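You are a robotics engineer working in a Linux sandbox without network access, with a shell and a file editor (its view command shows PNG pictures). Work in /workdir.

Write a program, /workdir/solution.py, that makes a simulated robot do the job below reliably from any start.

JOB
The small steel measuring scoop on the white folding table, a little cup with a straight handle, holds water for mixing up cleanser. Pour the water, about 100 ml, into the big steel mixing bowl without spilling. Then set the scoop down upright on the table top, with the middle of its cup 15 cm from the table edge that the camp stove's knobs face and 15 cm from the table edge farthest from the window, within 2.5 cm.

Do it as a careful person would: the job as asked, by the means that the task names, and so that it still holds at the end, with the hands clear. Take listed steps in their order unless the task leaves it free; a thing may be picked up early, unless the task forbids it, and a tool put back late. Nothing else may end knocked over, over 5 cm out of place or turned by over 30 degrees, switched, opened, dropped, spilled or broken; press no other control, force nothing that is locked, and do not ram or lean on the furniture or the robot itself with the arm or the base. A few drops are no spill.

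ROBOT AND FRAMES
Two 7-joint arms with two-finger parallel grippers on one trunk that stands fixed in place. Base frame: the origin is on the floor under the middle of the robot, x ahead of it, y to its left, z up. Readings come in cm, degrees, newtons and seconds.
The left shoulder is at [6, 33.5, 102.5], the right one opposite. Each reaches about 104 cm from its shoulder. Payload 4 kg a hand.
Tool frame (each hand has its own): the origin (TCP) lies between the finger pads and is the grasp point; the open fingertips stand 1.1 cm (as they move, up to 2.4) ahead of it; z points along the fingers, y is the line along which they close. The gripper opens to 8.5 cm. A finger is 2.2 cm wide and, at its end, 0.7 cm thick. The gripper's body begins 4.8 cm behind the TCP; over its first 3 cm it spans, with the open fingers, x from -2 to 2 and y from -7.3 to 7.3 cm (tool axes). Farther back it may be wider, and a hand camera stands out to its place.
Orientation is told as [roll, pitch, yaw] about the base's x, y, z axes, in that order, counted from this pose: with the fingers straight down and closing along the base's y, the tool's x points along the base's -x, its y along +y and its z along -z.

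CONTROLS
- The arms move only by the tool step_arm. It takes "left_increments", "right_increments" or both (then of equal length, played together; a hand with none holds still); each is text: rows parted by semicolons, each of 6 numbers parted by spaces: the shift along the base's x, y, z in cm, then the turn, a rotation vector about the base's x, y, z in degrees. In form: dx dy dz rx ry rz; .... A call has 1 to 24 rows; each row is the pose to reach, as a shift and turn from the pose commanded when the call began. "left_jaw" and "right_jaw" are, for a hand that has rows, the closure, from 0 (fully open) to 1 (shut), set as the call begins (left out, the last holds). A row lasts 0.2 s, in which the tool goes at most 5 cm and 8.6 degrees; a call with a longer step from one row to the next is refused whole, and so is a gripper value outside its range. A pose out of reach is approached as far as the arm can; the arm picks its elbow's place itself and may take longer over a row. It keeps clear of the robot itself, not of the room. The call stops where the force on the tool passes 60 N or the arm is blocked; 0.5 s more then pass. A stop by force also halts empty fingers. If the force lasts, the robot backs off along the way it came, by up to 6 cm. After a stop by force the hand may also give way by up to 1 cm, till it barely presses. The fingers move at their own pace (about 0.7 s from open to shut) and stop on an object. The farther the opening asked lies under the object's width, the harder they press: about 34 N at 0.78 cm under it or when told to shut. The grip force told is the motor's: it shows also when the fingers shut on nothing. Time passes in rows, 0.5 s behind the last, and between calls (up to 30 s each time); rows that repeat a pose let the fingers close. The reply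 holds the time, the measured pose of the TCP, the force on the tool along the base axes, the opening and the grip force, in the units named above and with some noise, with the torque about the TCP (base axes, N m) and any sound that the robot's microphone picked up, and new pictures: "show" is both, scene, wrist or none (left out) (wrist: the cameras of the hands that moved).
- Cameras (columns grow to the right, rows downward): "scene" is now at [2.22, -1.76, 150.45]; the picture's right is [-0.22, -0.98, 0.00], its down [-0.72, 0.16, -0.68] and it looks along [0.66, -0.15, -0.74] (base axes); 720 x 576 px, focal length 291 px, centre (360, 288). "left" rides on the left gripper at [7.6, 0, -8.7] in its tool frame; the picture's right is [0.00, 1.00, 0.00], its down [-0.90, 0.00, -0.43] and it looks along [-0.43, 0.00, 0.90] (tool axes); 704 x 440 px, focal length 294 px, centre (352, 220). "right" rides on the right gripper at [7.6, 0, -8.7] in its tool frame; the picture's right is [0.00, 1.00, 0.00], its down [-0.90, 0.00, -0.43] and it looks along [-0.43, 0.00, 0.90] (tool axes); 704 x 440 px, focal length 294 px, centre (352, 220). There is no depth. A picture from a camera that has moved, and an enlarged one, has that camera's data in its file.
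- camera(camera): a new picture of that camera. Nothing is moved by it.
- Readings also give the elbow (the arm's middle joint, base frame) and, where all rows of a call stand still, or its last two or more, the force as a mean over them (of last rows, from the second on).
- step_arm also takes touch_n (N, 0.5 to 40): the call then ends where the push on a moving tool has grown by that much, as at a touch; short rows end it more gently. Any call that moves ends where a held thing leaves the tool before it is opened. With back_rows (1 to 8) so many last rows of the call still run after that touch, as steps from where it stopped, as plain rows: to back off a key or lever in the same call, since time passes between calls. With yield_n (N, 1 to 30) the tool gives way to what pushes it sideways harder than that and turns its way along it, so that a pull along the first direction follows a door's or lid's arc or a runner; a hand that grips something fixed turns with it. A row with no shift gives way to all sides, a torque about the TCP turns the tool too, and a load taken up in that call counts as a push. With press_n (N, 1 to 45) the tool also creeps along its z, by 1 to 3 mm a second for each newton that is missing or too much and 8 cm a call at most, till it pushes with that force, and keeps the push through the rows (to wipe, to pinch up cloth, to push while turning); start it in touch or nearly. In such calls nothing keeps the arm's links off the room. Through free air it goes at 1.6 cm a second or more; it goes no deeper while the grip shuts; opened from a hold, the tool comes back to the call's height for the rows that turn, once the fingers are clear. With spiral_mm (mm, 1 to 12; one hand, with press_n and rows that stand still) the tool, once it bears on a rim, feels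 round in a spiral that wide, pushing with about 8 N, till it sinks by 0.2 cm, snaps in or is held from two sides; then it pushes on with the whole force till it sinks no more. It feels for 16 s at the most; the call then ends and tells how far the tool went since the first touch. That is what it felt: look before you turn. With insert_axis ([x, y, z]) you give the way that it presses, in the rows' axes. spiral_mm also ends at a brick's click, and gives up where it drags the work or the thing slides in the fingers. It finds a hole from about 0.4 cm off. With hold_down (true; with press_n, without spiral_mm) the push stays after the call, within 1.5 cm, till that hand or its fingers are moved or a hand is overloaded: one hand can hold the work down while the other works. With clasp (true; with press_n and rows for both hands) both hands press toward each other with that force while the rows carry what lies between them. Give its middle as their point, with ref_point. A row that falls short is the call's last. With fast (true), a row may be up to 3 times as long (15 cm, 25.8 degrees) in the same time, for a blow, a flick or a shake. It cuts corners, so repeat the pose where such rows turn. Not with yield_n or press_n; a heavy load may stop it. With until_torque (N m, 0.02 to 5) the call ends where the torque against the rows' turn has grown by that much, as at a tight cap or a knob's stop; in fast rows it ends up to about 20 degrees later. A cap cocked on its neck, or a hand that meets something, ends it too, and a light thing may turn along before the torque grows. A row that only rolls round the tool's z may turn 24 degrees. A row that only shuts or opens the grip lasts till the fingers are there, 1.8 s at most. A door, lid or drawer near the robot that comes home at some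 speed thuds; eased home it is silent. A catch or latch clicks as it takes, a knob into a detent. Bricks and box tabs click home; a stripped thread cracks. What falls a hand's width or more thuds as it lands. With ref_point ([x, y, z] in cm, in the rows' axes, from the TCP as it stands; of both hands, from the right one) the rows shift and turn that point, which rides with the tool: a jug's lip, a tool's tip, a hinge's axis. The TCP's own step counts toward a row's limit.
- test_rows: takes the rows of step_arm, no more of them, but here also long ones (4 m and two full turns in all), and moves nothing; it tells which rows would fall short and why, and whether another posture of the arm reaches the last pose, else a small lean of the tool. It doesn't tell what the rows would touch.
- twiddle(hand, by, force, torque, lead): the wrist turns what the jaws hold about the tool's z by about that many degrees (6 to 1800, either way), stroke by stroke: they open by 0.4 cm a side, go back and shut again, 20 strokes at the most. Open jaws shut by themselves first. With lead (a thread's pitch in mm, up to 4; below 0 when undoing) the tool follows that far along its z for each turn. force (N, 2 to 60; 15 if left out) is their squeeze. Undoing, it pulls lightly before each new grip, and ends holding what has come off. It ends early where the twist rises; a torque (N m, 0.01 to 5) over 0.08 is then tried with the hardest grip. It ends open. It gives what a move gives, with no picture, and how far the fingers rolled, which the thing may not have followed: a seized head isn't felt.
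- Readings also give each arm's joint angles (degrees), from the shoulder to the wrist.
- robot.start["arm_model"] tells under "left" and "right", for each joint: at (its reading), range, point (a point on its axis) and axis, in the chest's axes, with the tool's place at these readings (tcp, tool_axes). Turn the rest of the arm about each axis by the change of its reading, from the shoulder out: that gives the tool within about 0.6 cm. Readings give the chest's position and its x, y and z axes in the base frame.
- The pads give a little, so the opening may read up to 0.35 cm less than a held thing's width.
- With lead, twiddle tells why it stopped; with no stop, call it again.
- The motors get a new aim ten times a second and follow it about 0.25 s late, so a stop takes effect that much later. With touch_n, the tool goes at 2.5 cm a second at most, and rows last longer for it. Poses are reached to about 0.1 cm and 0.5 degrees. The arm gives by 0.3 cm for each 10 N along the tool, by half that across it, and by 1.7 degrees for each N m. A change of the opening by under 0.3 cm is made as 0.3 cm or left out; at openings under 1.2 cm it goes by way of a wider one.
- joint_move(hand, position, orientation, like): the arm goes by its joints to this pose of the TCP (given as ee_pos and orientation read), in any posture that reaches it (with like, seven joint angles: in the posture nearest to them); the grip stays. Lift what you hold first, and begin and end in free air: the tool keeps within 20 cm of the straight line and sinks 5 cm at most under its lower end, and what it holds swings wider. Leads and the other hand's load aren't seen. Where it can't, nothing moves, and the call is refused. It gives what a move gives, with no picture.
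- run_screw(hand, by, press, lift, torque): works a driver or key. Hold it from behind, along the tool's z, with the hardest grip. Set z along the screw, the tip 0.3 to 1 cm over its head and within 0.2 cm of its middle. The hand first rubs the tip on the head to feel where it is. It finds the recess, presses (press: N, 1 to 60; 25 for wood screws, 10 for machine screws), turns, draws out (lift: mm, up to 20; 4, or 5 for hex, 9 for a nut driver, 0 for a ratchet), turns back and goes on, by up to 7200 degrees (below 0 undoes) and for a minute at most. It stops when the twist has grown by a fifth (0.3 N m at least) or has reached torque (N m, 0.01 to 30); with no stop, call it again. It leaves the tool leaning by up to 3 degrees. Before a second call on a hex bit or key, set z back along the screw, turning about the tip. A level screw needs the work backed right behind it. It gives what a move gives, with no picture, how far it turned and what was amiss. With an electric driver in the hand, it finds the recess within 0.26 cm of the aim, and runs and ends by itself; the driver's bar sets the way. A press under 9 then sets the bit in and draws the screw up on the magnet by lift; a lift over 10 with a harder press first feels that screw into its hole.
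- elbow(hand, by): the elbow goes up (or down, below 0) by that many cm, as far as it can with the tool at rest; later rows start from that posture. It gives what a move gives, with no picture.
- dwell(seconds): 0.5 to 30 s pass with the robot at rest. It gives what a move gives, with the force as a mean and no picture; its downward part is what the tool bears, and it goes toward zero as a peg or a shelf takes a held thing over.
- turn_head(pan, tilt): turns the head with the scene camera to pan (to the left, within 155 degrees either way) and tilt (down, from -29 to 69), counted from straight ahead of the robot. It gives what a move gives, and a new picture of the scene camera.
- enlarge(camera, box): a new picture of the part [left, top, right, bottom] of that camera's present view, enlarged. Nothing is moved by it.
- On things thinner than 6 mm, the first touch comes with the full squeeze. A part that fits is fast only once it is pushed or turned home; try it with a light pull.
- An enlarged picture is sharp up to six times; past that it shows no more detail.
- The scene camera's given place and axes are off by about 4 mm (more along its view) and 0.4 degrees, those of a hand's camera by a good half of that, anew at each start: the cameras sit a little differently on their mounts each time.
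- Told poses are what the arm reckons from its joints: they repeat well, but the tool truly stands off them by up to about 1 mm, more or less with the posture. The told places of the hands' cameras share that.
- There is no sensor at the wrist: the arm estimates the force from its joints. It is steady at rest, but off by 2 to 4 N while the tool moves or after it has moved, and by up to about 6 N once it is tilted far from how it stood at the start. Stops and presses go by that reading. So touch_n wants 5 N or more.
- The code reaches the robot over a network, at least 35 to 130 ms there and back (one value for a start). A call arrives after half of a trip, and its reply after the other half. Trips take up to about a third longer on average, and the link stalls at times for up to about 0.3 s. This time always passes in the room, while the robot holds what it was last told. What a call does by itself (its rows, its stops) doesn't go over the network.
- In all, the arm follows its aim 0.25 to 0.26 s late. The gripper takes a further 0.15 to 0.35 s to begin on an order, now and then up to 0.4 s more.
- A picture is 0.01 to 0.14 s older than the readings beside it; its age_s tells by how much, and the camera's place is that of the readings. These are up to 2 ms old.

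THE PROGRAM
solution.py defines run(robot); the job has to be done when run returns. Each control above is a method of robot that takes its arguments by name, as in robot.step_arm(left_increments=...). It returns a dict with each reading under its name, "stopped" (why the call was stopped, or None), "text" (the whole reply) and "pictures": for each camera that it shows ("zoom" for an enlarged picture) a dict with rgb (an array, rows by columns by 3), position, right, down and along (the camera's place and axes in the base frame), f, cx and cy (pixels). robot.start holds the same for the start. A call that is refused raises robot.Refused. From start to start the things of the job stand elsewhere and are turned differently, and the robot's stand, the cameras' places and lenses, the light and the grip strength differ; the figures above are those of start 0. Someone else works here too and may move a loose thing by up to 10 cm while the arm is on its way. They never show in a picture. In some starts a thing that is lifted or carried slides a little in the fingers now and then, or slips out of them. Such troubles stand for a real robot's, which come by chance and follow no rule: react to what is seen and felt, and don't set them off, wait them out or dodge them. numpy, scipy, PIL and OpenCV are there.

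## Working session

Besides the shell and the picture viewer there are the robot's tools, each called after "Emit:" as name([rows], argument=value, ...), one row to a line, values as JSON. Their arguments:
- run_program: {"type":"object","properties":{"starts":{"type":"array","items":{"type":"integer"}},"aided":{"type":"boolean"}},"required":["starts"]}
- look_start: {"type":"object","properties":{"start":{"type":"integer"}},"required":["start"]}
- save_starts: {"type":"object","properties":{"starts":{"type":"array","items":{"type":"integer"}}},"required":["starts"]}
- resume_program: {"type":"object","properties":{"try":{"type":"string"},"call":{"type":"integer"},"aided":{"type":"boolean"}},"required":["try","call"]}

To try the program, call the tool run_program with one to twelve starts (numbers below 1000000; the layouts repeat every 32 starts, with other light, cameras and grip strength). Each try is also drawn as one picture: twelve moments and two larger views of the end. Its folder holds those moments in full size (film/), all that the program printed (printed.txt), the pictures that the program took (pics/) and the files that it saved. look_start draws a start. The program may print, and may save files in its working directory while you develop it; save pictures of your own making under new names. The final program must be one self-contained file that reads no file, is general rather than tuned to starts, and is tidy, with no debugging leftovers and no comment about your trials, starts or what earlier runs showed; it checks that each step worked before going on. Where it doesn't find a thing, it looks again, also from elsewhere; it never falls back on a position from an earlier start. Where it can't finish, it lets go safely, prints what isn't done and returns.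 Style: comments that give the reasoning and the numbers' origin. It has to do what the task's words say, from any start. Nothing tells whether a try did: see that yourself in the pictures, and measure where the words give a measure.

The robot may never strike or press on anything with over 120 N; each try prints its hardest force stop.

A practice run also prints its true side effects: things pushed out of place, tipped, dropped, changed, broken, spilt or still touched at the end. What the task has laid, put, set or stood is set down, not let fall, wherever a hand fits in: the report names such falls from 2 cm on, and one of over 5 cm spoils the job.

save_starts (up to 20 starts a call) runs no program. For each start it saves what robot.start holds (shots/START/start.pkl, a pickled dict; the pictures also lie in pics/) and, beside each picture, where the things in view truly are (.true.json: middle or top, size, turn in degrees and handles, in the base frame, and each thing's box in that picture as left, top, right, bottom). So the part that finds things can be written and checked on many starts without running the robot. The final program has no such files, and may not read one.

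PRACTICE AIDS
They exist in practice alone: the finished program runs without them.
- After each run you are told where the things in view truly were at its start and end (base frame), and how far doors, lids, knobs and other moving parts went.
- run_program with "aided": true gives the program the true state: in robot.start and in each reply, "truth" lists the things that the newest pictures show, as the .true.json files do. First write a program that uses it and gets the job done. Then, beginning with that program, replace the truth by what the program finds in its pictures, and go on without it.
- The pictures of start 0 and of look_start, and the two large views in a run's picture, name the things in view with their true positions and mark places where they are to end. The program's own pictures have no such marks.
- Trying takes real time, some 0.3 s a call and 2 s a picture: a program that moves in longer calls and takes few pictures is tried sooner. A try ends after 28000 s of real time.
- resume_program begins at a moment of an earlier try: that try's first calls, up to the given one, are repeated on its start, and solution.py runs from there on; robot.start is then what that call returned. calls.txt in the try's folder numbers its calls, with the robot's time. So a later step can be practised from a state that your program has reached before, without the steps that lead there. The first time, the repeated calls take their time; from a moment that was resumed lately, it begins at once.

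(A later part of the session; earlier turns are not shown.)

```bash
cd /workdir; python3 dev/an.py 009 | cut -c1-230; python3 dev/an.py 009_start4 v | sed -n '15,95p' | grep -v camera | cut -c1-190
```

```text
009_start11 t 93.6 goal err 0.3 tilt 0 slide (0.3, -1) grip (55, 59) |  15.0  15.0  The water is in the bowl. 
009_start12 t 87.0 goal err 0.2 tilt 0 slide (0.7, -1) grip (60, 154) |  15.2  15.0  The water is in the bowl. 
009_start13 t 127.9 goal err 27.6 tilt 0 slide (0, 0) grip [] | Stopped: the fingers could not be brought round the scoop Not done: the scoop has not been emptied into the bowl. Not done: the scoop was not seen standing on its spo
009_start15 t 89.5 goal err 0.4 tilt 0 slide (0.5, -1) grip (60, 155) |  15.0  14.9  The water is in the bowl. 
009_start16 t 92.3 goal err 0.5 tilt 0 slide (0.4, 1) grip (55, 54) |  15.0  15.0  The water is in the bowl. 
009_start17 t 94.7 goal err 0.5 tilt 0 slide (0.8, 1) grip (55, 55) |  15.0  14.9  The water is in the bowl. 
009_start18 t 90.5 goal err 0.4 tilt 0 slide (0.1, 3) grip (55, 54) |  15.1  15.1  The water is in the bowl. 
009_start19 t 92.5 goal err 0.9 tilt 0 slide (0.1, 3) grip (55, 54) |  15.1  14.5  The water is in the bowl. 
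009_start4 t 179.5 goal err 8.5 tilt 85 slide (2.9, 0) grip (55, 55) | Stopped: no upright scoop was found The water is in the bowl. Not done: the scoop was not seen standing on its spot. 
     20 pick_up/carry STOP stopped in row 9 (right hand): the held thing left the tool; the commanded pose is now the
     20 pick_up/carry t31.0 cup moved [47.6, 4.8, 78.1] 135.0 -> [48.6, 2.0, 77.3] 115.0 tcp [51.  1. 86.]
     21 let_go t33.2 cup moved [48.6, 2.0, 77.3] 115.0 -> [49.8, 2.8, 76.6] 101.0 tcp [50.  1. 92.]
     55 set_down/carry STOP stopped in row 17 (right hand): the held thing left the tool; the commanded pose is now th
     55 set_down/carry t98.5 cup moved [64.0, -17.3, 86.8] 66.0 -> [45.1, 12.1, 76.5] 85.0 tcp [45.  9. 89.]
     56 let_go/lower_and_release t103.9 cup moved [45.1, 12.1, 76.5] 85.0 -> [44.5, 10.9, 76.6] 85.0 tcp [45.  9. 86.]
     60 let_go/lower_and_release t114.6 cup moved [44.2, 10.5, 76.6] 85.0 -> [42.3, 10.7, 76.6] 107.0 tcp [45.  9. 81.]
     79 set_down/carry STOP stopped in row 3 (right hand): the held thing left the tool; the commanded pose is now the
     79 set_down/carry t144.9 cup moved [43.0, 11.1, 85.8] 101.0 -> [54.9, 15.4, 76.7] 79.0 tcp [45. 10. 89.]
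009_start5 t 90.1 goal err 0.7 tilt 0 slide (0.2, -1) grip (55, 55) |  14.9  14.7  The water is in the bowl. 
009_start6 t 89.6 goal err 1.4 tilt 0 slide (0.5, -1) grip (65, 154) |  15.1  16.3  The water is in the bowl. 
     41 set_down/lower_and_release t82.6 cup moved [45.9, 6.4, 82.3] -163.0 -> [46.2, 7.3, 76.6] 162.0 tcp [49.  7. 81.]
009_start9 t 89.3 goal err 0.4 tilt 0 slide (0.4, 2) grip (60, 155) |  15.0  15.2  The water is in the bowl. 
14 step_a pick_up/slide_in 24.5 [50.4  1.4 76.6] w 8.53 ([47.7, 4.8, 76.6], 0, 74.0) None 
16 step_a pick_up 26.3 [50.5  1.4 76.7] w 7.68 ([47.6, 4.8, 76.6], 0, 74.0) ([1.7, 0.2, -1.9], 55) 
18 step_a pick_up/carry 28.3 [50.4  1.4 78.1] w 7.68 ([47.6, 4.8, 78.1], 0, 75.4) ([1.5, 0.2, -1.7], 55) 
20 step_a pick_up/carry 31.0 [50.5  1.4 86.3] w 0.0 ([48.6, 2.0, 77.3], 6, 73.9) ([1.6, 0.2, -1.7], 55) stopped in row 9 (right hand):
21 step_a let_go 33.2 [50.5  1.4 92.3] w 0.0 ([49.8, 2.8, 76.6], 0, 74.0) None 
22 step_a let_go 35.2 [50.5  1.4 92.3] w 8.53 ([49.8, 2.8, 76.6], 0, 74.0) None 
23 step_a survey/go_overlook 36.6 [50.5  1.4 99. ] w 8.53 ([49.8, 2.8, 76.6], 0, 74.0) None 
24 joint_ survey/go_overlook 39.6 [ 47.9  -9.2 110.9] w 8.53 ([49.8, 2.8, 76.6], 0, 74.0) None 
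26 enlarg survey 39.6 [ 47.9  -9.2 110.9] w 8.53 ([49.8, 2.8, 76.6], 0, 74.0) None 
27 enlarg survey 39.6 [ 47.9  -9.2 110.9] w 8.53 ([49.8, 2.8, 76.6], 0, 74.0) None 
28 test_r pick_up/slide_in 39.6 [ 47.9  -9.2 110.9] w 8.53 ([49.8, 2.8, 76.6], 0, 74.0) None 
29 step_a pick_up/slide_in 43.6 [46.8 -5.6 90. ] w 8.53 ([49.8, 2.8, 76.6], 0, 74.0) None 
31 step_a pick_up/slide_in 46.4 [48.  -3.9 81.2] w 8.53 ([49.8, 2.8, 76.6], 0, 74.0) None 
33 step_a pick_up/slide_in 47.8 [48.  -3.9 81.2] w 8.53 ([49.8, 2.8, 76.6], 0, 74.0) None 
34 step_a pick_up/slide_in 51.1 [50.3 -1.7 76.7] w 8.53 ([49.8, 2.8, 76.6], 0, 74.0) None 
36 step_a pick_up 52.9 [50.2 -1.7 76.7] w 7.72 ([49.8, 2.8, 76.6], 0, 74.0) ([1.7, 0.2, -1.9], 55) 
38 step_a pick_up/carry 54.9 [50.3 -1.6 78.1] w 7.72 ([49.7, 2.9, 78.0], 1, 75.4) ([1.5, 0.2, -1.6], 54) 
40 step_a pick_up/carry 58.5 [50.3 -1.7 88.7] w 7.75 ([49.6, 2.2, 86.2], 22, 80.5) ([1.6, 0.2, -1.6], 55) 
41 step_a pour/go_over_bowl/carry 62.3 [ 61.8 -21.2  88.7] w 7.75 ([63.7, -17.5, 86.3], 20, 80.9) ([1.6, 0.2, -1.6], 55) 
43 test_r pour/plan_pour 62.3 [ 61.8 -21.2  88.7] w 7.75 ([63.6, -17.5, 86.3], 20, 80.9) ([1.3, 0.2, 0.0], 34) 
44 step_a pour 65.6 [ 65.1 -17.8  87.8] w 7.75 ([67.7, -13.9, 86.5], 3, 83.4) ([1.3, 0.2, 0.0], 34) 
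45 step_a pour 71.0 [ 66.8 -16.6  89.7] w 7.75 ([70.4, -13.5, 88.8], 43, 83.7) ([1.3, 0.2, 0.0], 34) 
46 step_a pour 76.4 [ 68.7 -18.3  88.6] w 7.75 ([73.1, -16.4, 88.4], 79, 83.1) ([1.3, 0.2, 0.0], 34) 
47 step_a pour 80.6 [ 68.8 -20.3  88.7] w 7.75 ([73.6, -19.8, 89.2], 106, 83.6) ([1.3, 0.2, 0.0], 34) 
48 dwell pour 82.6 [ 68.7 -20.3  88.8] w 7.75 ([73.6, -19.8, 89.3], 106, 83.7) ([1.3, 0.2, 0.0], 34) 
50 step_a pour 84.1 [ 68.7 -20.4  88.8] w 7.75 ([73.6, -19.9, 89.2], 106, 83.7) ([1.0, 0.2, 0.3], 34) 
51 step_a pour 89.6 [ 66.5 -16.6  89.7] w 7.68 ([70.4, -13.5, 89.1], 39, 83.9) ([1.0, 0.2, 0.3], 34) 
52 step_a pour 92.2 [ 65.2 -17.9  87.8] w 7.65 ([67.9, -13.9, 87.3], 1, 84.5) ([1.0, 0.2, 0.3], 34) 
53 step_a pour 94.2 [ 61.7 -21.2  88.6] w 7.65 ([64.0, -17.3, 86.8], 22, 81.3) ([1.0, 0.2, 0.3], 34) 
55 step_a set_down/carry 98.5 [45.2  9.5 89.2] w 4.67 ([45.1, 12.1, 76.5], 11, 72.4) ([2.0, 0.2, -0.2], 34) stopped in row 17 (right hand)
56 step_a let_go/lower_and_release 103.9 [45.2  9.4 85.7] w 0.0 ([44.5, 10.9, 76.6], 0, 74.0) ([2.0, 0.2, -0.2], 34) 
57 step_a let_go/lower_and_release 108.4 [45.3  9.6 81. ] w 0.0 ([44.3, 10.7, 76.6], 0, 74.0) ([2.0, 0.2, -0.2], 34) stopped in row 19 (right hand)
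58 step_a let_go/lower_and_release 110.4 [45.2  9.5 80.8] w 0.0 ([44.2, 10.6, 76.6], 0, 74.0) ([2.0, 0.2, -0.2], 34) stopped in row 7 (right hand):
59 step_a let_go/lower_and_release 112.4 [45.3  9.5 80.7] w 0.0 ([44.2, 10.5, 76.6], 0, 74.0) ([2.0, 0.2, -0.2], 34) stopped in row 7 (right hand):
60 step_a let_go/lower_and_release 114.6 [45.1  9.4 80.8] w 8.53 ([42.3, 10.7, 76.6], 0, 74.0) ([2.0, 0.2, -0.2], 34) 
61 step_a let_go/lower_and_release/back_out 117.3 [40.2  4.  85.8] w 8.53 ([42.3, 10.7, 76.6], 0, 74.0) None 
62 step_a survey/go_overlook 119.3 [40.2  3.9 99. ] w 8.53 ([42.3, 10.7, 76.6], 0, 74.0) None 
63 joint_ survey/go_overlook 124.3 [ 47.9  -9.2 110.9] w 8.53 ([42.3, 10.7, 76.6], 0, 74.0) None 
65 enlarg survey 124.3 [ 47.9  -9.2 110.9] w 8.53 ([42.3, 10.7, 76.6], 0, 74.0) None 
66 test_r pick_up/slide_in 124.3 [ 47.9  -9.2 110.9] w 8.53 ([42.3, 10.7, 76.6], 0, 74.0) None 
67 step_a pick_up/slide_in 128.1 [40.1  2.2 90.1] w 8.53 ([42.3, 10.7, 76.6], 0, 74.0) None 
69 step_a pick_up/slide_in 130.9 [41.2  3.9 81.2] w 8.53 ([42.3, 10.7, 76.6], 0, 74.0) None 
71 step_a pick_up/slide_in 132.2 [41.2  3.9 81.3] w 8.53 ([42.3, 10.7, 76.6], 0, 74.0) None 
72 step_a pick_up/slide_in 135.6 [43.2  6.4 76.7] w 8.53 ([42.3, 10.7, 76.6], 0, 74.0) None 
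74 step_a pick_up 137.8 [43.2  6.4 76.7] w 7.72 ([42.3, 10.8, 76.6], 0, 74.0) ([1.7, 0.2, -1.9], 55) 
76 step_a pick_up/carry 139.8 [43.2  6.3 78.2] w 7.72 ([42.3, 10.7, 78.1], 0, 75.5) ([1.5, 0.2, -1.6], 55) 
78 step_a pick_up/carry 143.4 [43.3  6.4 88.7] w 7.8 ([43.0, 11.1, 85.8], 0, 83.2) ([1.5, 0.2, -1.6], 55) 
79 step_a set_down/carry 144.9 [45.5 10.  88.8] w 6.8 ([54.9, 15.4, 76.7], 82, 70.4) ([1.5, 0.2, -1.6], 55) stopped in row 3 (right hand):
80 step_a let_go/lower_and_release 150.3 [45.5 10.  85.2] w 0.0 ([55.2, 15.4, 76.7], 85, 70.6) ([1.5, 0.2, -1.6], 55) 
81 step_a let_go/lower_and_release 155.7 [45.5 10.  78.6] w 0.0 ([55.2, 15.4, 76.7], 85, 70.6) ([1.5, 0.2, -1.6], 55) 
82 step_a let_go/lower_and_release 159.8 [45.5 10.  76.5] w 0.0 ([55.2, 15.4, 76.7], 85, 70.6) ([1.5, 0.2, -1.6], 55) stopped in row 18 (right hand)
83 step_a let_go/lower_and_release 162.1 [45.4 10.  76.5] w 8.53 ([55.2, 15.4, 76.7], 85, 70.6) ([1.5, 0.2, -1.6], 55) 
84 step_a let_go/lower_and_release/back_out 164.8 [42.   6.2 83.8] w 8.53 ([55.2, 15.4, 76.7], 85, 70.6) None 
85 step_a survey/go_overlook 166.8 [42.   6.2 99.1] w 8.53 ([55.2, 15.4, 76.7], 85, 70.6) None 
86 joint_ survey/go_overlook 169.6 [ 47.9  -9.2 110.9] w 8.53 ([55.2, 15.4, 76.7], 85, 70.6) None 
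88 enlarg survey 169.6 [ 47.9  -9.2 110.9] w 8.53 ([55.2, 15.4, 76.7], 85, 70.6) None 
89 enlarg survey 169.6 [ 47.9  -9.2 110.9] w 8.53 ([55.2, 15.4, 76.7], 85, 70.6) None 
90 enlarg survey 169.6 [ 47.9  -9.2 110.9] w 8.53 ([55.2, 15.4, 76.7], 85, 70.6) None 
91 joint_ survey/go_overlook 172.6 [ 39.4  -0.7 110.9] w 8.53 ([55.2, 15.4, 76.7], 85, 70.6) None 
93 enlarg survey 172.6 [ 39.4  -0.7 110.9] w 8.53 ([55.2, 15.4, 76.7], 85, 70.6) None 
94 enlarg survey 172.6 [ 39.4  -0.7 110.9] w 8.53 ([55.2, 15.4, 76.7], 85, 70.6) None 
```

```bash
cd /workdir && wc -l dev/final.py && sed -n 1,420p dev/final.py
```

```text
861 dev/final.py
"""Pour the scoop's water into the mixing bowl, then stand the scoop on its spot.

The head camera finds the table's near corner. The right hand's camera then finds the table's
edges, the stove, the bowl and the scoop, and checks every step. The scoop is taken round its cup:
its handle is thin and flat, and the water's weight on that lever would turn it in the pads.

Lengths are in cm and angles in degrees, in the base frame unless said otherwise.
"""
import itertools
from dataclasses import dataclass, replace

import cv2
import numpy as np
from scipy.spatial.transform import Rotation

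UP = np.array([0.0, 0.0, 1.0])

# Measured sizes of the things. Their places all come from the pictures.
TABLE_Z = 74.0
TABLE_WIDTH = 88.0
CUP_R, CUP_FOOT_R, CUP_H = 3.93, 3.6, 5.2
HANDLE_END = 12.4                      # from the cup's axis; the handle lies level with the rim
BOWL_R, BOWL_H = 14.3, 7.7
STOVE_H, KNOB_H, KNOB_OUT = 10.0, 7.0, 2.3
POT_SETBACK = 3.5                      # the pot and the wind shields begin this far behind the front

GOAL = 15.0                            # from both edges, as the job says
GOAL_SLACK = 1.5                       # the job's 2.5 cm less 1 cm for the camera's error

# From the robot's description.
SHOULDER = np.array([6.0, -33.5, 102.5])
HAND_CAMERA = np.array([7.6, 0.0, -8.7])
TOOL_DOWN = np.diag([-1.0, 1.0, -1.0])  # the tool's axes at roll = pitch = yaw = 0
WRIST_BACK = 31.0                      # TCP to wrist, by the arm model
EASY_REACH = 67.0                      # shoulder to wrist; the arm is straight at 73.5
ELBOW_UP = [5, 18, -20, 82, 0, 60, 20]  # a posture with every joint far from its ends
PARK = np.array([30.0, 48.0, 118.0])   # the left hand: by its shoulder, off the table and the view

# The rim's middle lies this far ahead of and above the TCP in the grip: as deep as the palm
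# (4.8 cm behind the TCP) allows, so that the cup can slide by 3.5 cm before it leaves the pads.
GRIP = np.array([0.3, 0.0, 2.5])
HELD_WIDTH = (7.35, 8.1)               # the cup's 7.7 to 7.9 cm, less the pads' give
CARRY_Z = TABLE_Z + BOWL_H + CUP_H + 4  # the rim's height: the foot clears the bowl even if it slides
FULL_TIP = 108.0                       # well past level, so that the last of the water runs out
SEEN = 0.6                             # an outline that is there scores about 0.8, clutter up to 0.5


class Trouble(Exception):
    """The job cannot go on."""


class Dropped(Exception):
    """The scoop is no longer held properly."""


# ---------------------------------------------------------------- geometry

def heading(az):
    a = np.radians(az)
    return np.stack([np.cos(a), np.sin(a), np.zeros_like(a)], -1)


def azimuth(v):
    return np.degrees(np.arctan2(v[1], v[0]))


def wrap(angle):
    return (angle + 180) % 360 - 180


def level_distance(a, b):
    return np.linalg.norm((a - b)[..., :2], axis=-1)


def turn(axis, angle):
    return Rotation.from_rotvec(np.radians(angle) * axis).as_matrix()


def turn_between(start, end):
    return Rotation.from_matrix(end @ start.T).as_rotvec(degrees=True)


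def tool_axes(az, dip):
    """Fingers pointing toward `az` and `dip` below level, closing level, the camera on top."""
    c, s = np.cos(np.radians(dip)), np.sin(np.radians(dip))
    z, x = c * heading(az) - s * UP, s * heading(az) + c * UP
    return np.column_stack([x, np.cross(z, x), z])


def lattice(*ranges):
    """All combinations of the (first, last, step) ranges."""
    axes = np.meshgrid(*[np.arange(a, b + 1e-6, step) for a, b, step in ranges], indexing="ij")
    return np.stack(axes, -1).reshape(-1, len(ranges))


def outside(*gaps):
    """Distance to a solid, given the distances beyond each of its faces; below 0 inside."""
    gaps = np.array(gaps)
    return np.where(gaps.max(0) > 0, np.linalg.norm(np.maximum(gaps, 0), axis=0), gaps.max(0))


def finger_points():
    """The open fingers in the tool frame: 4.26 cm from the middle, widening to 7.3 at the knuckles."""
    back = np.linspace(-1.1, 8.7, 21)
    outer = np.interp(back, [-1.1, 0.5, 2, 3.7, 8.7], [5, 5.3, 6, 7.3, 7])
    wide = np.interp(back, [-1.1, 2, 3.7], [1.1, 1.35, 1.95])
    return np.array([(i * w, side * y, -b) for b, o, w in zip(back, outer, wide)
                     for y in np.linspace(4.26, o, 3) for i in (-1, 0, 1) for side in (-1, 1)])


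def box_points(middle, half):
    return np.array(middle) + lattice(*[(-h, h, h / 2) for h in half])


CIRCLE = heading(np.arange(0, 360, 6.0))
FINGERS = finger_points()
HAND = np.vstack([FINGERS,
                  box_points((-5.1, 0, -9.5), (1.4, 2.1, 2.3)),    # the housing under the palm
                  box_points((8.1, 0, -9.8), (2.4, 2.1, 2.0)),     # the camera
                  box_points((5.8, 0, -16.5), (2.0, 4.7, 1.5)),    # the module behind it
                  box_points((0, 0, -18), (4.5, 4.5, 9.0))])       # the wrist


@dataclass
class Table:
    """The corner nearest the robot, and the table's axes.

    `along` runs on the edge that the knobs face, toward the window; `across` runs on the edge
    farthest from the window, toward the stove, whose front stands `stove` cm in.
    """
    corner: np.ndarray
    az: float
    stove: float = np.inf

    @property
    def along(self):
        return heading(self.az)

    @property
    def across(self):
        return heading(self.az + 90)

    def point(self, u, v, height=0.0):
        return (self.corner + np.multiply.outer(u, self.along) + np.multiply.outer(v, self.across)
                + height * UP)

    def place_of(self, point):
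        return np.array([(point - self.corner) @ self.along, (point - self.corner) @ self.across])


@dataclass
class Scene:
    """The middles of the cup's and the bowl's rims, and where the scoop's handle points."""
    cup: np.ndarray
    handle: float
    bowl: np.ndarray


@dataclass
class Hold:
    """How the scoop sits in the hand."""
    rim: np.ndarray        # the rim's middle in the tool frame
    dip: float             # the tool's dip at which the cup is level
    handle: float          # the handle's direction, counted from the tool's

    @classmethod
    def planned(cls, dip, handle):
        return cls(GRIP @ tool_axes(0, dip), dip, handle)

    def tool_pose(self, rim, az):
        """The tool's pose that has the cup level with its rim's middle at `rim`."""
        axes = tool_axes(az, self.dip)
        return rim - axes @ self.rim, axes

    def outline(self):
        """The rim, the foot and the handle's end in the tool frame."""
        points = np.vstack([CUP_R * CIRCLE, CUP_FOOT_R * CIRCLE - CUP_H * UP,
                            HANDLE_END * heading(self.handle)])
        return self.rim + points @ tool_axes(0, self.dip)


# ---------------------------------------------------------------- pictures

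def project(pic, points):
    """Array coordinates (column, row) of points; pixel middles lie at whole numbers."""
    d = points - pic["position"]
    scale = pic["f"] / np.maximum(d @ pic["along"], 1e-3)
    return np.stack([pic["cx"] + scale * (d @ pic["right"]),
                     pic["cy"] + scale * (d @ pic["down"])], -1) - 0.5


def pixels_per_cm(pic, point):
    return pic["f"] / max((point - pic["position"]) @ pic["along"], 5.0)


def lookup(image, where):
    """The image's values at a 2-D array of coordinates; NaN outside the picture."""
    where = np.clip(where, -10, 3000).astype(np.float32)
    return cv2.remap(image, where[..., 0], where[..., 1], cv2.INTER_LINEAR,
                     borderMode=cv2.BORDER_CONSTANT, borderValue=[np.nan] * 3)


def sample(pic, image, points):
    return lookup(image, project(pic, points))


def blur(image, sigma):
    return cv2.GaussianBlur(image.astype(np.float32), (0, 0), sigma)


def whiteness(pic):
    """The weakest colour channel: high on the white top, low on wood, floor, towel and stove."""
    return blur(pic["rgb"].min(2), 0.9)


def edge_field(pic, spread, faint):
    """Edge directions as doubled angles, of length near 1 wherever an edge is stronger than `faint`.

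    Polished steel is darker than its surroundings in one light and brighter in the next, so only
    an edge's direction counts, not its sign; the logarithm takes the exposure out.
    """
    gy, gx = np.gradient(np.log(blur(pic["rgb"], 0.8) + 25), axis=(0, 1))
    cos, sin, power = (blur(a.mean(2), spread)
                       for a in (gx * gx - gy * gy, 2 * gx * gy, gx * gx + gy * gy))
    return np.dstack([cos, sin]) / (power + faint ** 2)[..., None]


def outline_score(pic, field, curves, least=0.35):
    """How well edges follow each curve (N x K x 3), from -1 to 1, over the part that is in view.

    A curve of which less than the share `least` is in view loses in proportion.
    """
    scores = []
    for part in np.array_split(curves, len(curves) // 4000 + 1):
        where = project(pic, part)
        tangent = np.gradient(where, axis=1)
        way = (tangent[..., 0] + 1j * tangent[..., 1]) ** 2
        way /= abs(way) + 1e-9
        edges = lookup(field, where)
        fit = -(edges[..., 0] * way.real + edges[..., 1] * way.imag)
        scores.append(np.nansum(fit, 1) / np.maximum(np.isfinite(fit).sum(1), least * fit.shape[1]))
    return np.concatenate(scores)


def ring_scores(pic, middles, radius, step, hidden):
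    """Scores of level rings about `middles`; edges are spread to bridge the `step` between them."""
    spread = 0.5 * step * pic["f"] / (pic["position"][2] - middles[0, 2])
    field = edge_field(pic, max(spread, 0.7), 0.03)
    field[hidden] = np.nan
    return outline_score(pic, field, middles[:, None] + radius * CIRCLE)


def covered(pic, *solids):
    """Mask of the pixels that lie behind any of the solids (arrays of points)."""
    mask = np.zeros(pic["rgb"].shape[:2], np.uint8)
    for points in solids:
        ahead = points[(points - pic["position"]) @ pic["along"] > 1]
        cv2.fillConvexPoly(mask, cv2.convexHull(project(pic, ahead).astype(np.int32)), 1)
    return cv2.dilate(mask, np.ones((9, 9), np.uint8)) > 0


def robust_fit(terms, values, first, last):
    """Least squares that drops outliers as its tolerance shrinks from `first` to `last`."""
    weight = np.ones(len(values))
    for tolerance in np.geomspace(first, last, 10):
        x = np.linalg.lstsq(terms * weight[:, None], values * weight, rcond=None)[0]
        miss = terms @ x - values
        weight = 1 / np.sqrt(1 + (miss / tolerance) ** 4)
    return x, abs(miss) < 3 * last


def find_corner(pic):
    """The white top's corner that points at the robot, to about 2 cm and 3 degrees; or None."""
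    image = np.log(whiteness(pic) + 15)
    span = np.arange(-45, 100.0)
    best, found = 0.45, None      # two clean edges score 0.8, the cap on each step below
    for az in np.arange(-90, 1, 3.0):
        frame = Table(TABLE_Z * UP, az)
        top = sample(pic, image, frame.point(span[:, None], span[None, :]))
        legs = []
        for view in (top, top.T):
            # A rise to white that lasts, averaged over the 25 cm of edge after the rounded corner.
            rise = np.zeros_like(view)
            rise[:, 3:-3] = (np.minimum(view[:, 4:-2], view[:, 6:])
                             - np.maximum(view[:, 2:-4], view[:, :-6]))
            total = np.cumsum(np.clip(np.nan_to_num(rise), -0.3, 0.8), 0)
            leg = np.zeros_like(view)
            leg[:-28] = (total[28:] - total[3:-25]) / 25
            legs.append(leg)
        score = np.minimum(legs[0], legs[1].T)
        i, j = np.unravel_index(score.argmax(), score.shape)
        if score[i, j] > best:
            best, found = score[i, j], Table(frame.point(span[i], span[j]), az)
    return found


def measure_table(pic, table):
    """Fit the two edges and the stove's front, or return None.

    The camera has to be over the table: from outside, the top's white side would pass for top.
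    """
    image = whiteness(pic)
    front, side = np.arange(4, 45.0), np.arange(4, 30.0)
    on_front = np.arange(len(front) + len(side)) < len(front)
    terms = np.column_stack([~on_front, on_front, np.r_[front, -side]]).astype(float)
    for reach in (5, 2, 1):
        inward = np.arange(-reach, reach, 0.05)
        cuts = sample(pic, image, np.vstack([table.point(front[:, None], inward[None]),
                                             table.point(inward[None], side[:, None])]))
        rise = np.nan_to_num(cuts[:, 8:] - cuts[:, :-8])
        clear = rise.max(1) > 30      # grey levels: far over the grain, far under white against floor
        if clear.sum() < 20:
            return None
        (du, dv, daz), good = robust_fit(terms[clear], inward[rise.argmax(1) + 4][clear], reach, 0.1)
        table = Table(table.point(du, dv), table.az + np.degrees(daz))
    if min(good[on_front[clear]].sum(), good[~on_front[clear]].sum()) < 12:
        return None
    # The black stove ends the white strip. That it runs along this edge shows which edge is which.
    depth = np.arange(GOAL, TABLE_WIDTH / 2, 0.25)
    cuts = sample(pic, image, table.point(front[:, None], depth[None]))
    profile = np.median(np.nan_to_num(cuts, nan=255), 0)
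    dark = profile < 0.45 * profile[0]
    return replace(table, stove=depth[dark.argmax()]) if dark.any() else None


def find_bowl(pic, table, hidden):
    """The middle of the bowl's rim on the strip before the stove, or None."""
    places = lattice((5, TABLE_WIDTH - 5, 0.5), (0, table.stove - BOWL_R + 4, 0.5))
    middles = table.point(*places.T, BOWL_H)
    scores = ring_scores(pic, middles, BOWL_R, 0.5, hidden)
    return middles[scores.argmax()] if scores.max() > SEEN else None


def cup_candidates(pic, table, bowl, hidden):
    """The three likeliest places of the cup's rim on the strip before the stove."""
    places = lattice((1, TABLE_WIDTH - 1, 0.25), (1, table.stove - 2, 0.25))
    middles = table.point(*places.T, CUP_H)
    middles = middles[level_distance(middles, bowl) > BOWL_R]
    scores = ring_scores(pic, middles, CUP_R, 0.25, hidden)
    for _ in range(3):
        best = middles[scores.argmax()]
        yield best
        scores[level_distance(middles, best) < CUP_R] = -1


def find_cup(pic, near, reach, hidden):
    """The middle of the standing cup's rim within `reach` of `near`, or None.

    Only an upright cup shows a ring of this size at this height.
    """
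    middles = near + lattice((-reach, reach, 0.1), (-reach, reach, 0.1), (0, 0, 1))
    scores = ring_scores(pic, middles, CUP_R, 0.1, hidden)
    if scores.max() < SEEN:
        return None
    cup = middles[scores.argmax()]
    image, spokes = blur(pic["rgb"].mean(2), 0.7), heading(np.arange(0, 360, 3.0))
    terms = np.column_stack([spokes[:, :2], np.ones(len(spokes))])
    for band in (0.3, 0.15):
        # The sharpest step on each spoke; the radius is left free, so the rim's thickness cancels.
        out = np.linspace(-band, band, 41)
        cuts = sample(pic, image, cup + (CUP_R + out)[None, :, None] * spokes[:, None])
        step = np.nan_to_num(abs(cuts[:, 4:] - cuts[:, :-4]))
        (dx, dy, _), _ = robust_fit(terms, out[step.argmax(1) + 2], band, 0.05)
        cup = cup + [dx, dy, 0]
    return cup


def find_handle(pic, cup):
    """The direction in which both edges of a strip 1.6 to 2 cm wide run off the cup, or None."""
    field = edge_field(pic, 0.12 * pixels_per_cm(pic, cup), 0.012)
    az = np.arange(360.0)
    out, half = np.linspace(CUP_R + 0.9, HANDLE_END - 1.1, 30), np.linspace(0.8, 1.0, 30)
    spine = cup - 0.2 * UP + out[:, None] * heading(az)[:, None]
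    offset = half[:, None] * heading(az + 90)[:, None]
    scores = np.minimum(*[outline_score(pic, field, spine + s * offset, 0.7) for s in (1, -1)])
    best = sum(np.roll(scores, k) for k in range(-2, 3)).argmax()
    return az[best] if scores[best] > SEEN else None


def finger_offset(pic, tcp, axes):
    """How far along the tool's y the middle between the open fingertips seems to lie.

    The camera's given place is off by about as much as the 0.33 cm that the open fingers leave
    on each side of the cup. The fingertips mirror each other, so their mirror line shows the error.
    """
    field = edge_field(pic, 0.7, 0.04)
    middle = tcp + 0.3 * axes[:, 2]
    (column, row), scale = project(pic, middle), pixels_per_cm(pic, middle)
    out, rows = np.meshgrid(np.arange(3.8, 6.2, 0.04), row + np.arange(-2, 1.5, 0.04) * scale)
    shifts = np.arange(-0.8, 0.8, 0.01)
    match = []
    for shift in shifts:
        right, left = (lookup(field, np.dstack([column + (shift + s * out) * scale, rows]))
                       for s in (1, -1))
        match.append(np.nansum(right * left * [1, -1]))
    return shifts[np.argmax(match)]


def find_hold(pic, tcp, axes, hold):
    """The hold as the picture shows it, to about 0.5 cm and 5 degrees; or None.

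    Between flat pads the cup can only slide in their plane and pivot about the closing line:
    its rim shows the slide, and its floor's place within the rim shows the pivot.
    """
    best = np.array([hold.rim[0], hold.rim[2], hold.dip])
    for spread, ranges in ((2.5, [(-3, 2.1, 0.15), (-1.4, 3.4, 0.2), (-25, 25, 5)]),
                           (1.2, [(-0.3, 0.3, 0.05), (-0.4, 0.4, 0.1), (-5, 5, 1)])):
        field = edge_field(pic, spread, 0.02)
        tries = best + lattice(*ranges)
        x, z, dip = tries.T
        c, s, zero = np.cos(np.radians(dip)), np.sin(np.radians(dip)), np.zeros_like(dip)
        up, ahead = np.stack([c, zero, -s], -1)[:, None], np.stack([s, zero, c], -1)[:, None]
        circle = CIRCLE[:, :1] * ahead + CIRCLE[:, 1:2] * [0, 1, 0]
        middle = np.stack([x, zero + hold.rim[1], z], -1)[:, None]
        rim, floor = (outline_score(pic, field, tcp + ring @ axes.T) for ring in
                      (middle + CUP_R * circle, middle - (CUP_H - 0.15) * up + CUP_FOOT_R * circle))
        # Where the floor is too dark to tell, the pivot is taken to be as it was.
        i = (rim + floor - 0.005 * abs(dip - hold.dip)).argmax()
        best = tries[i]
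    if rim[i] < 0.5:
```

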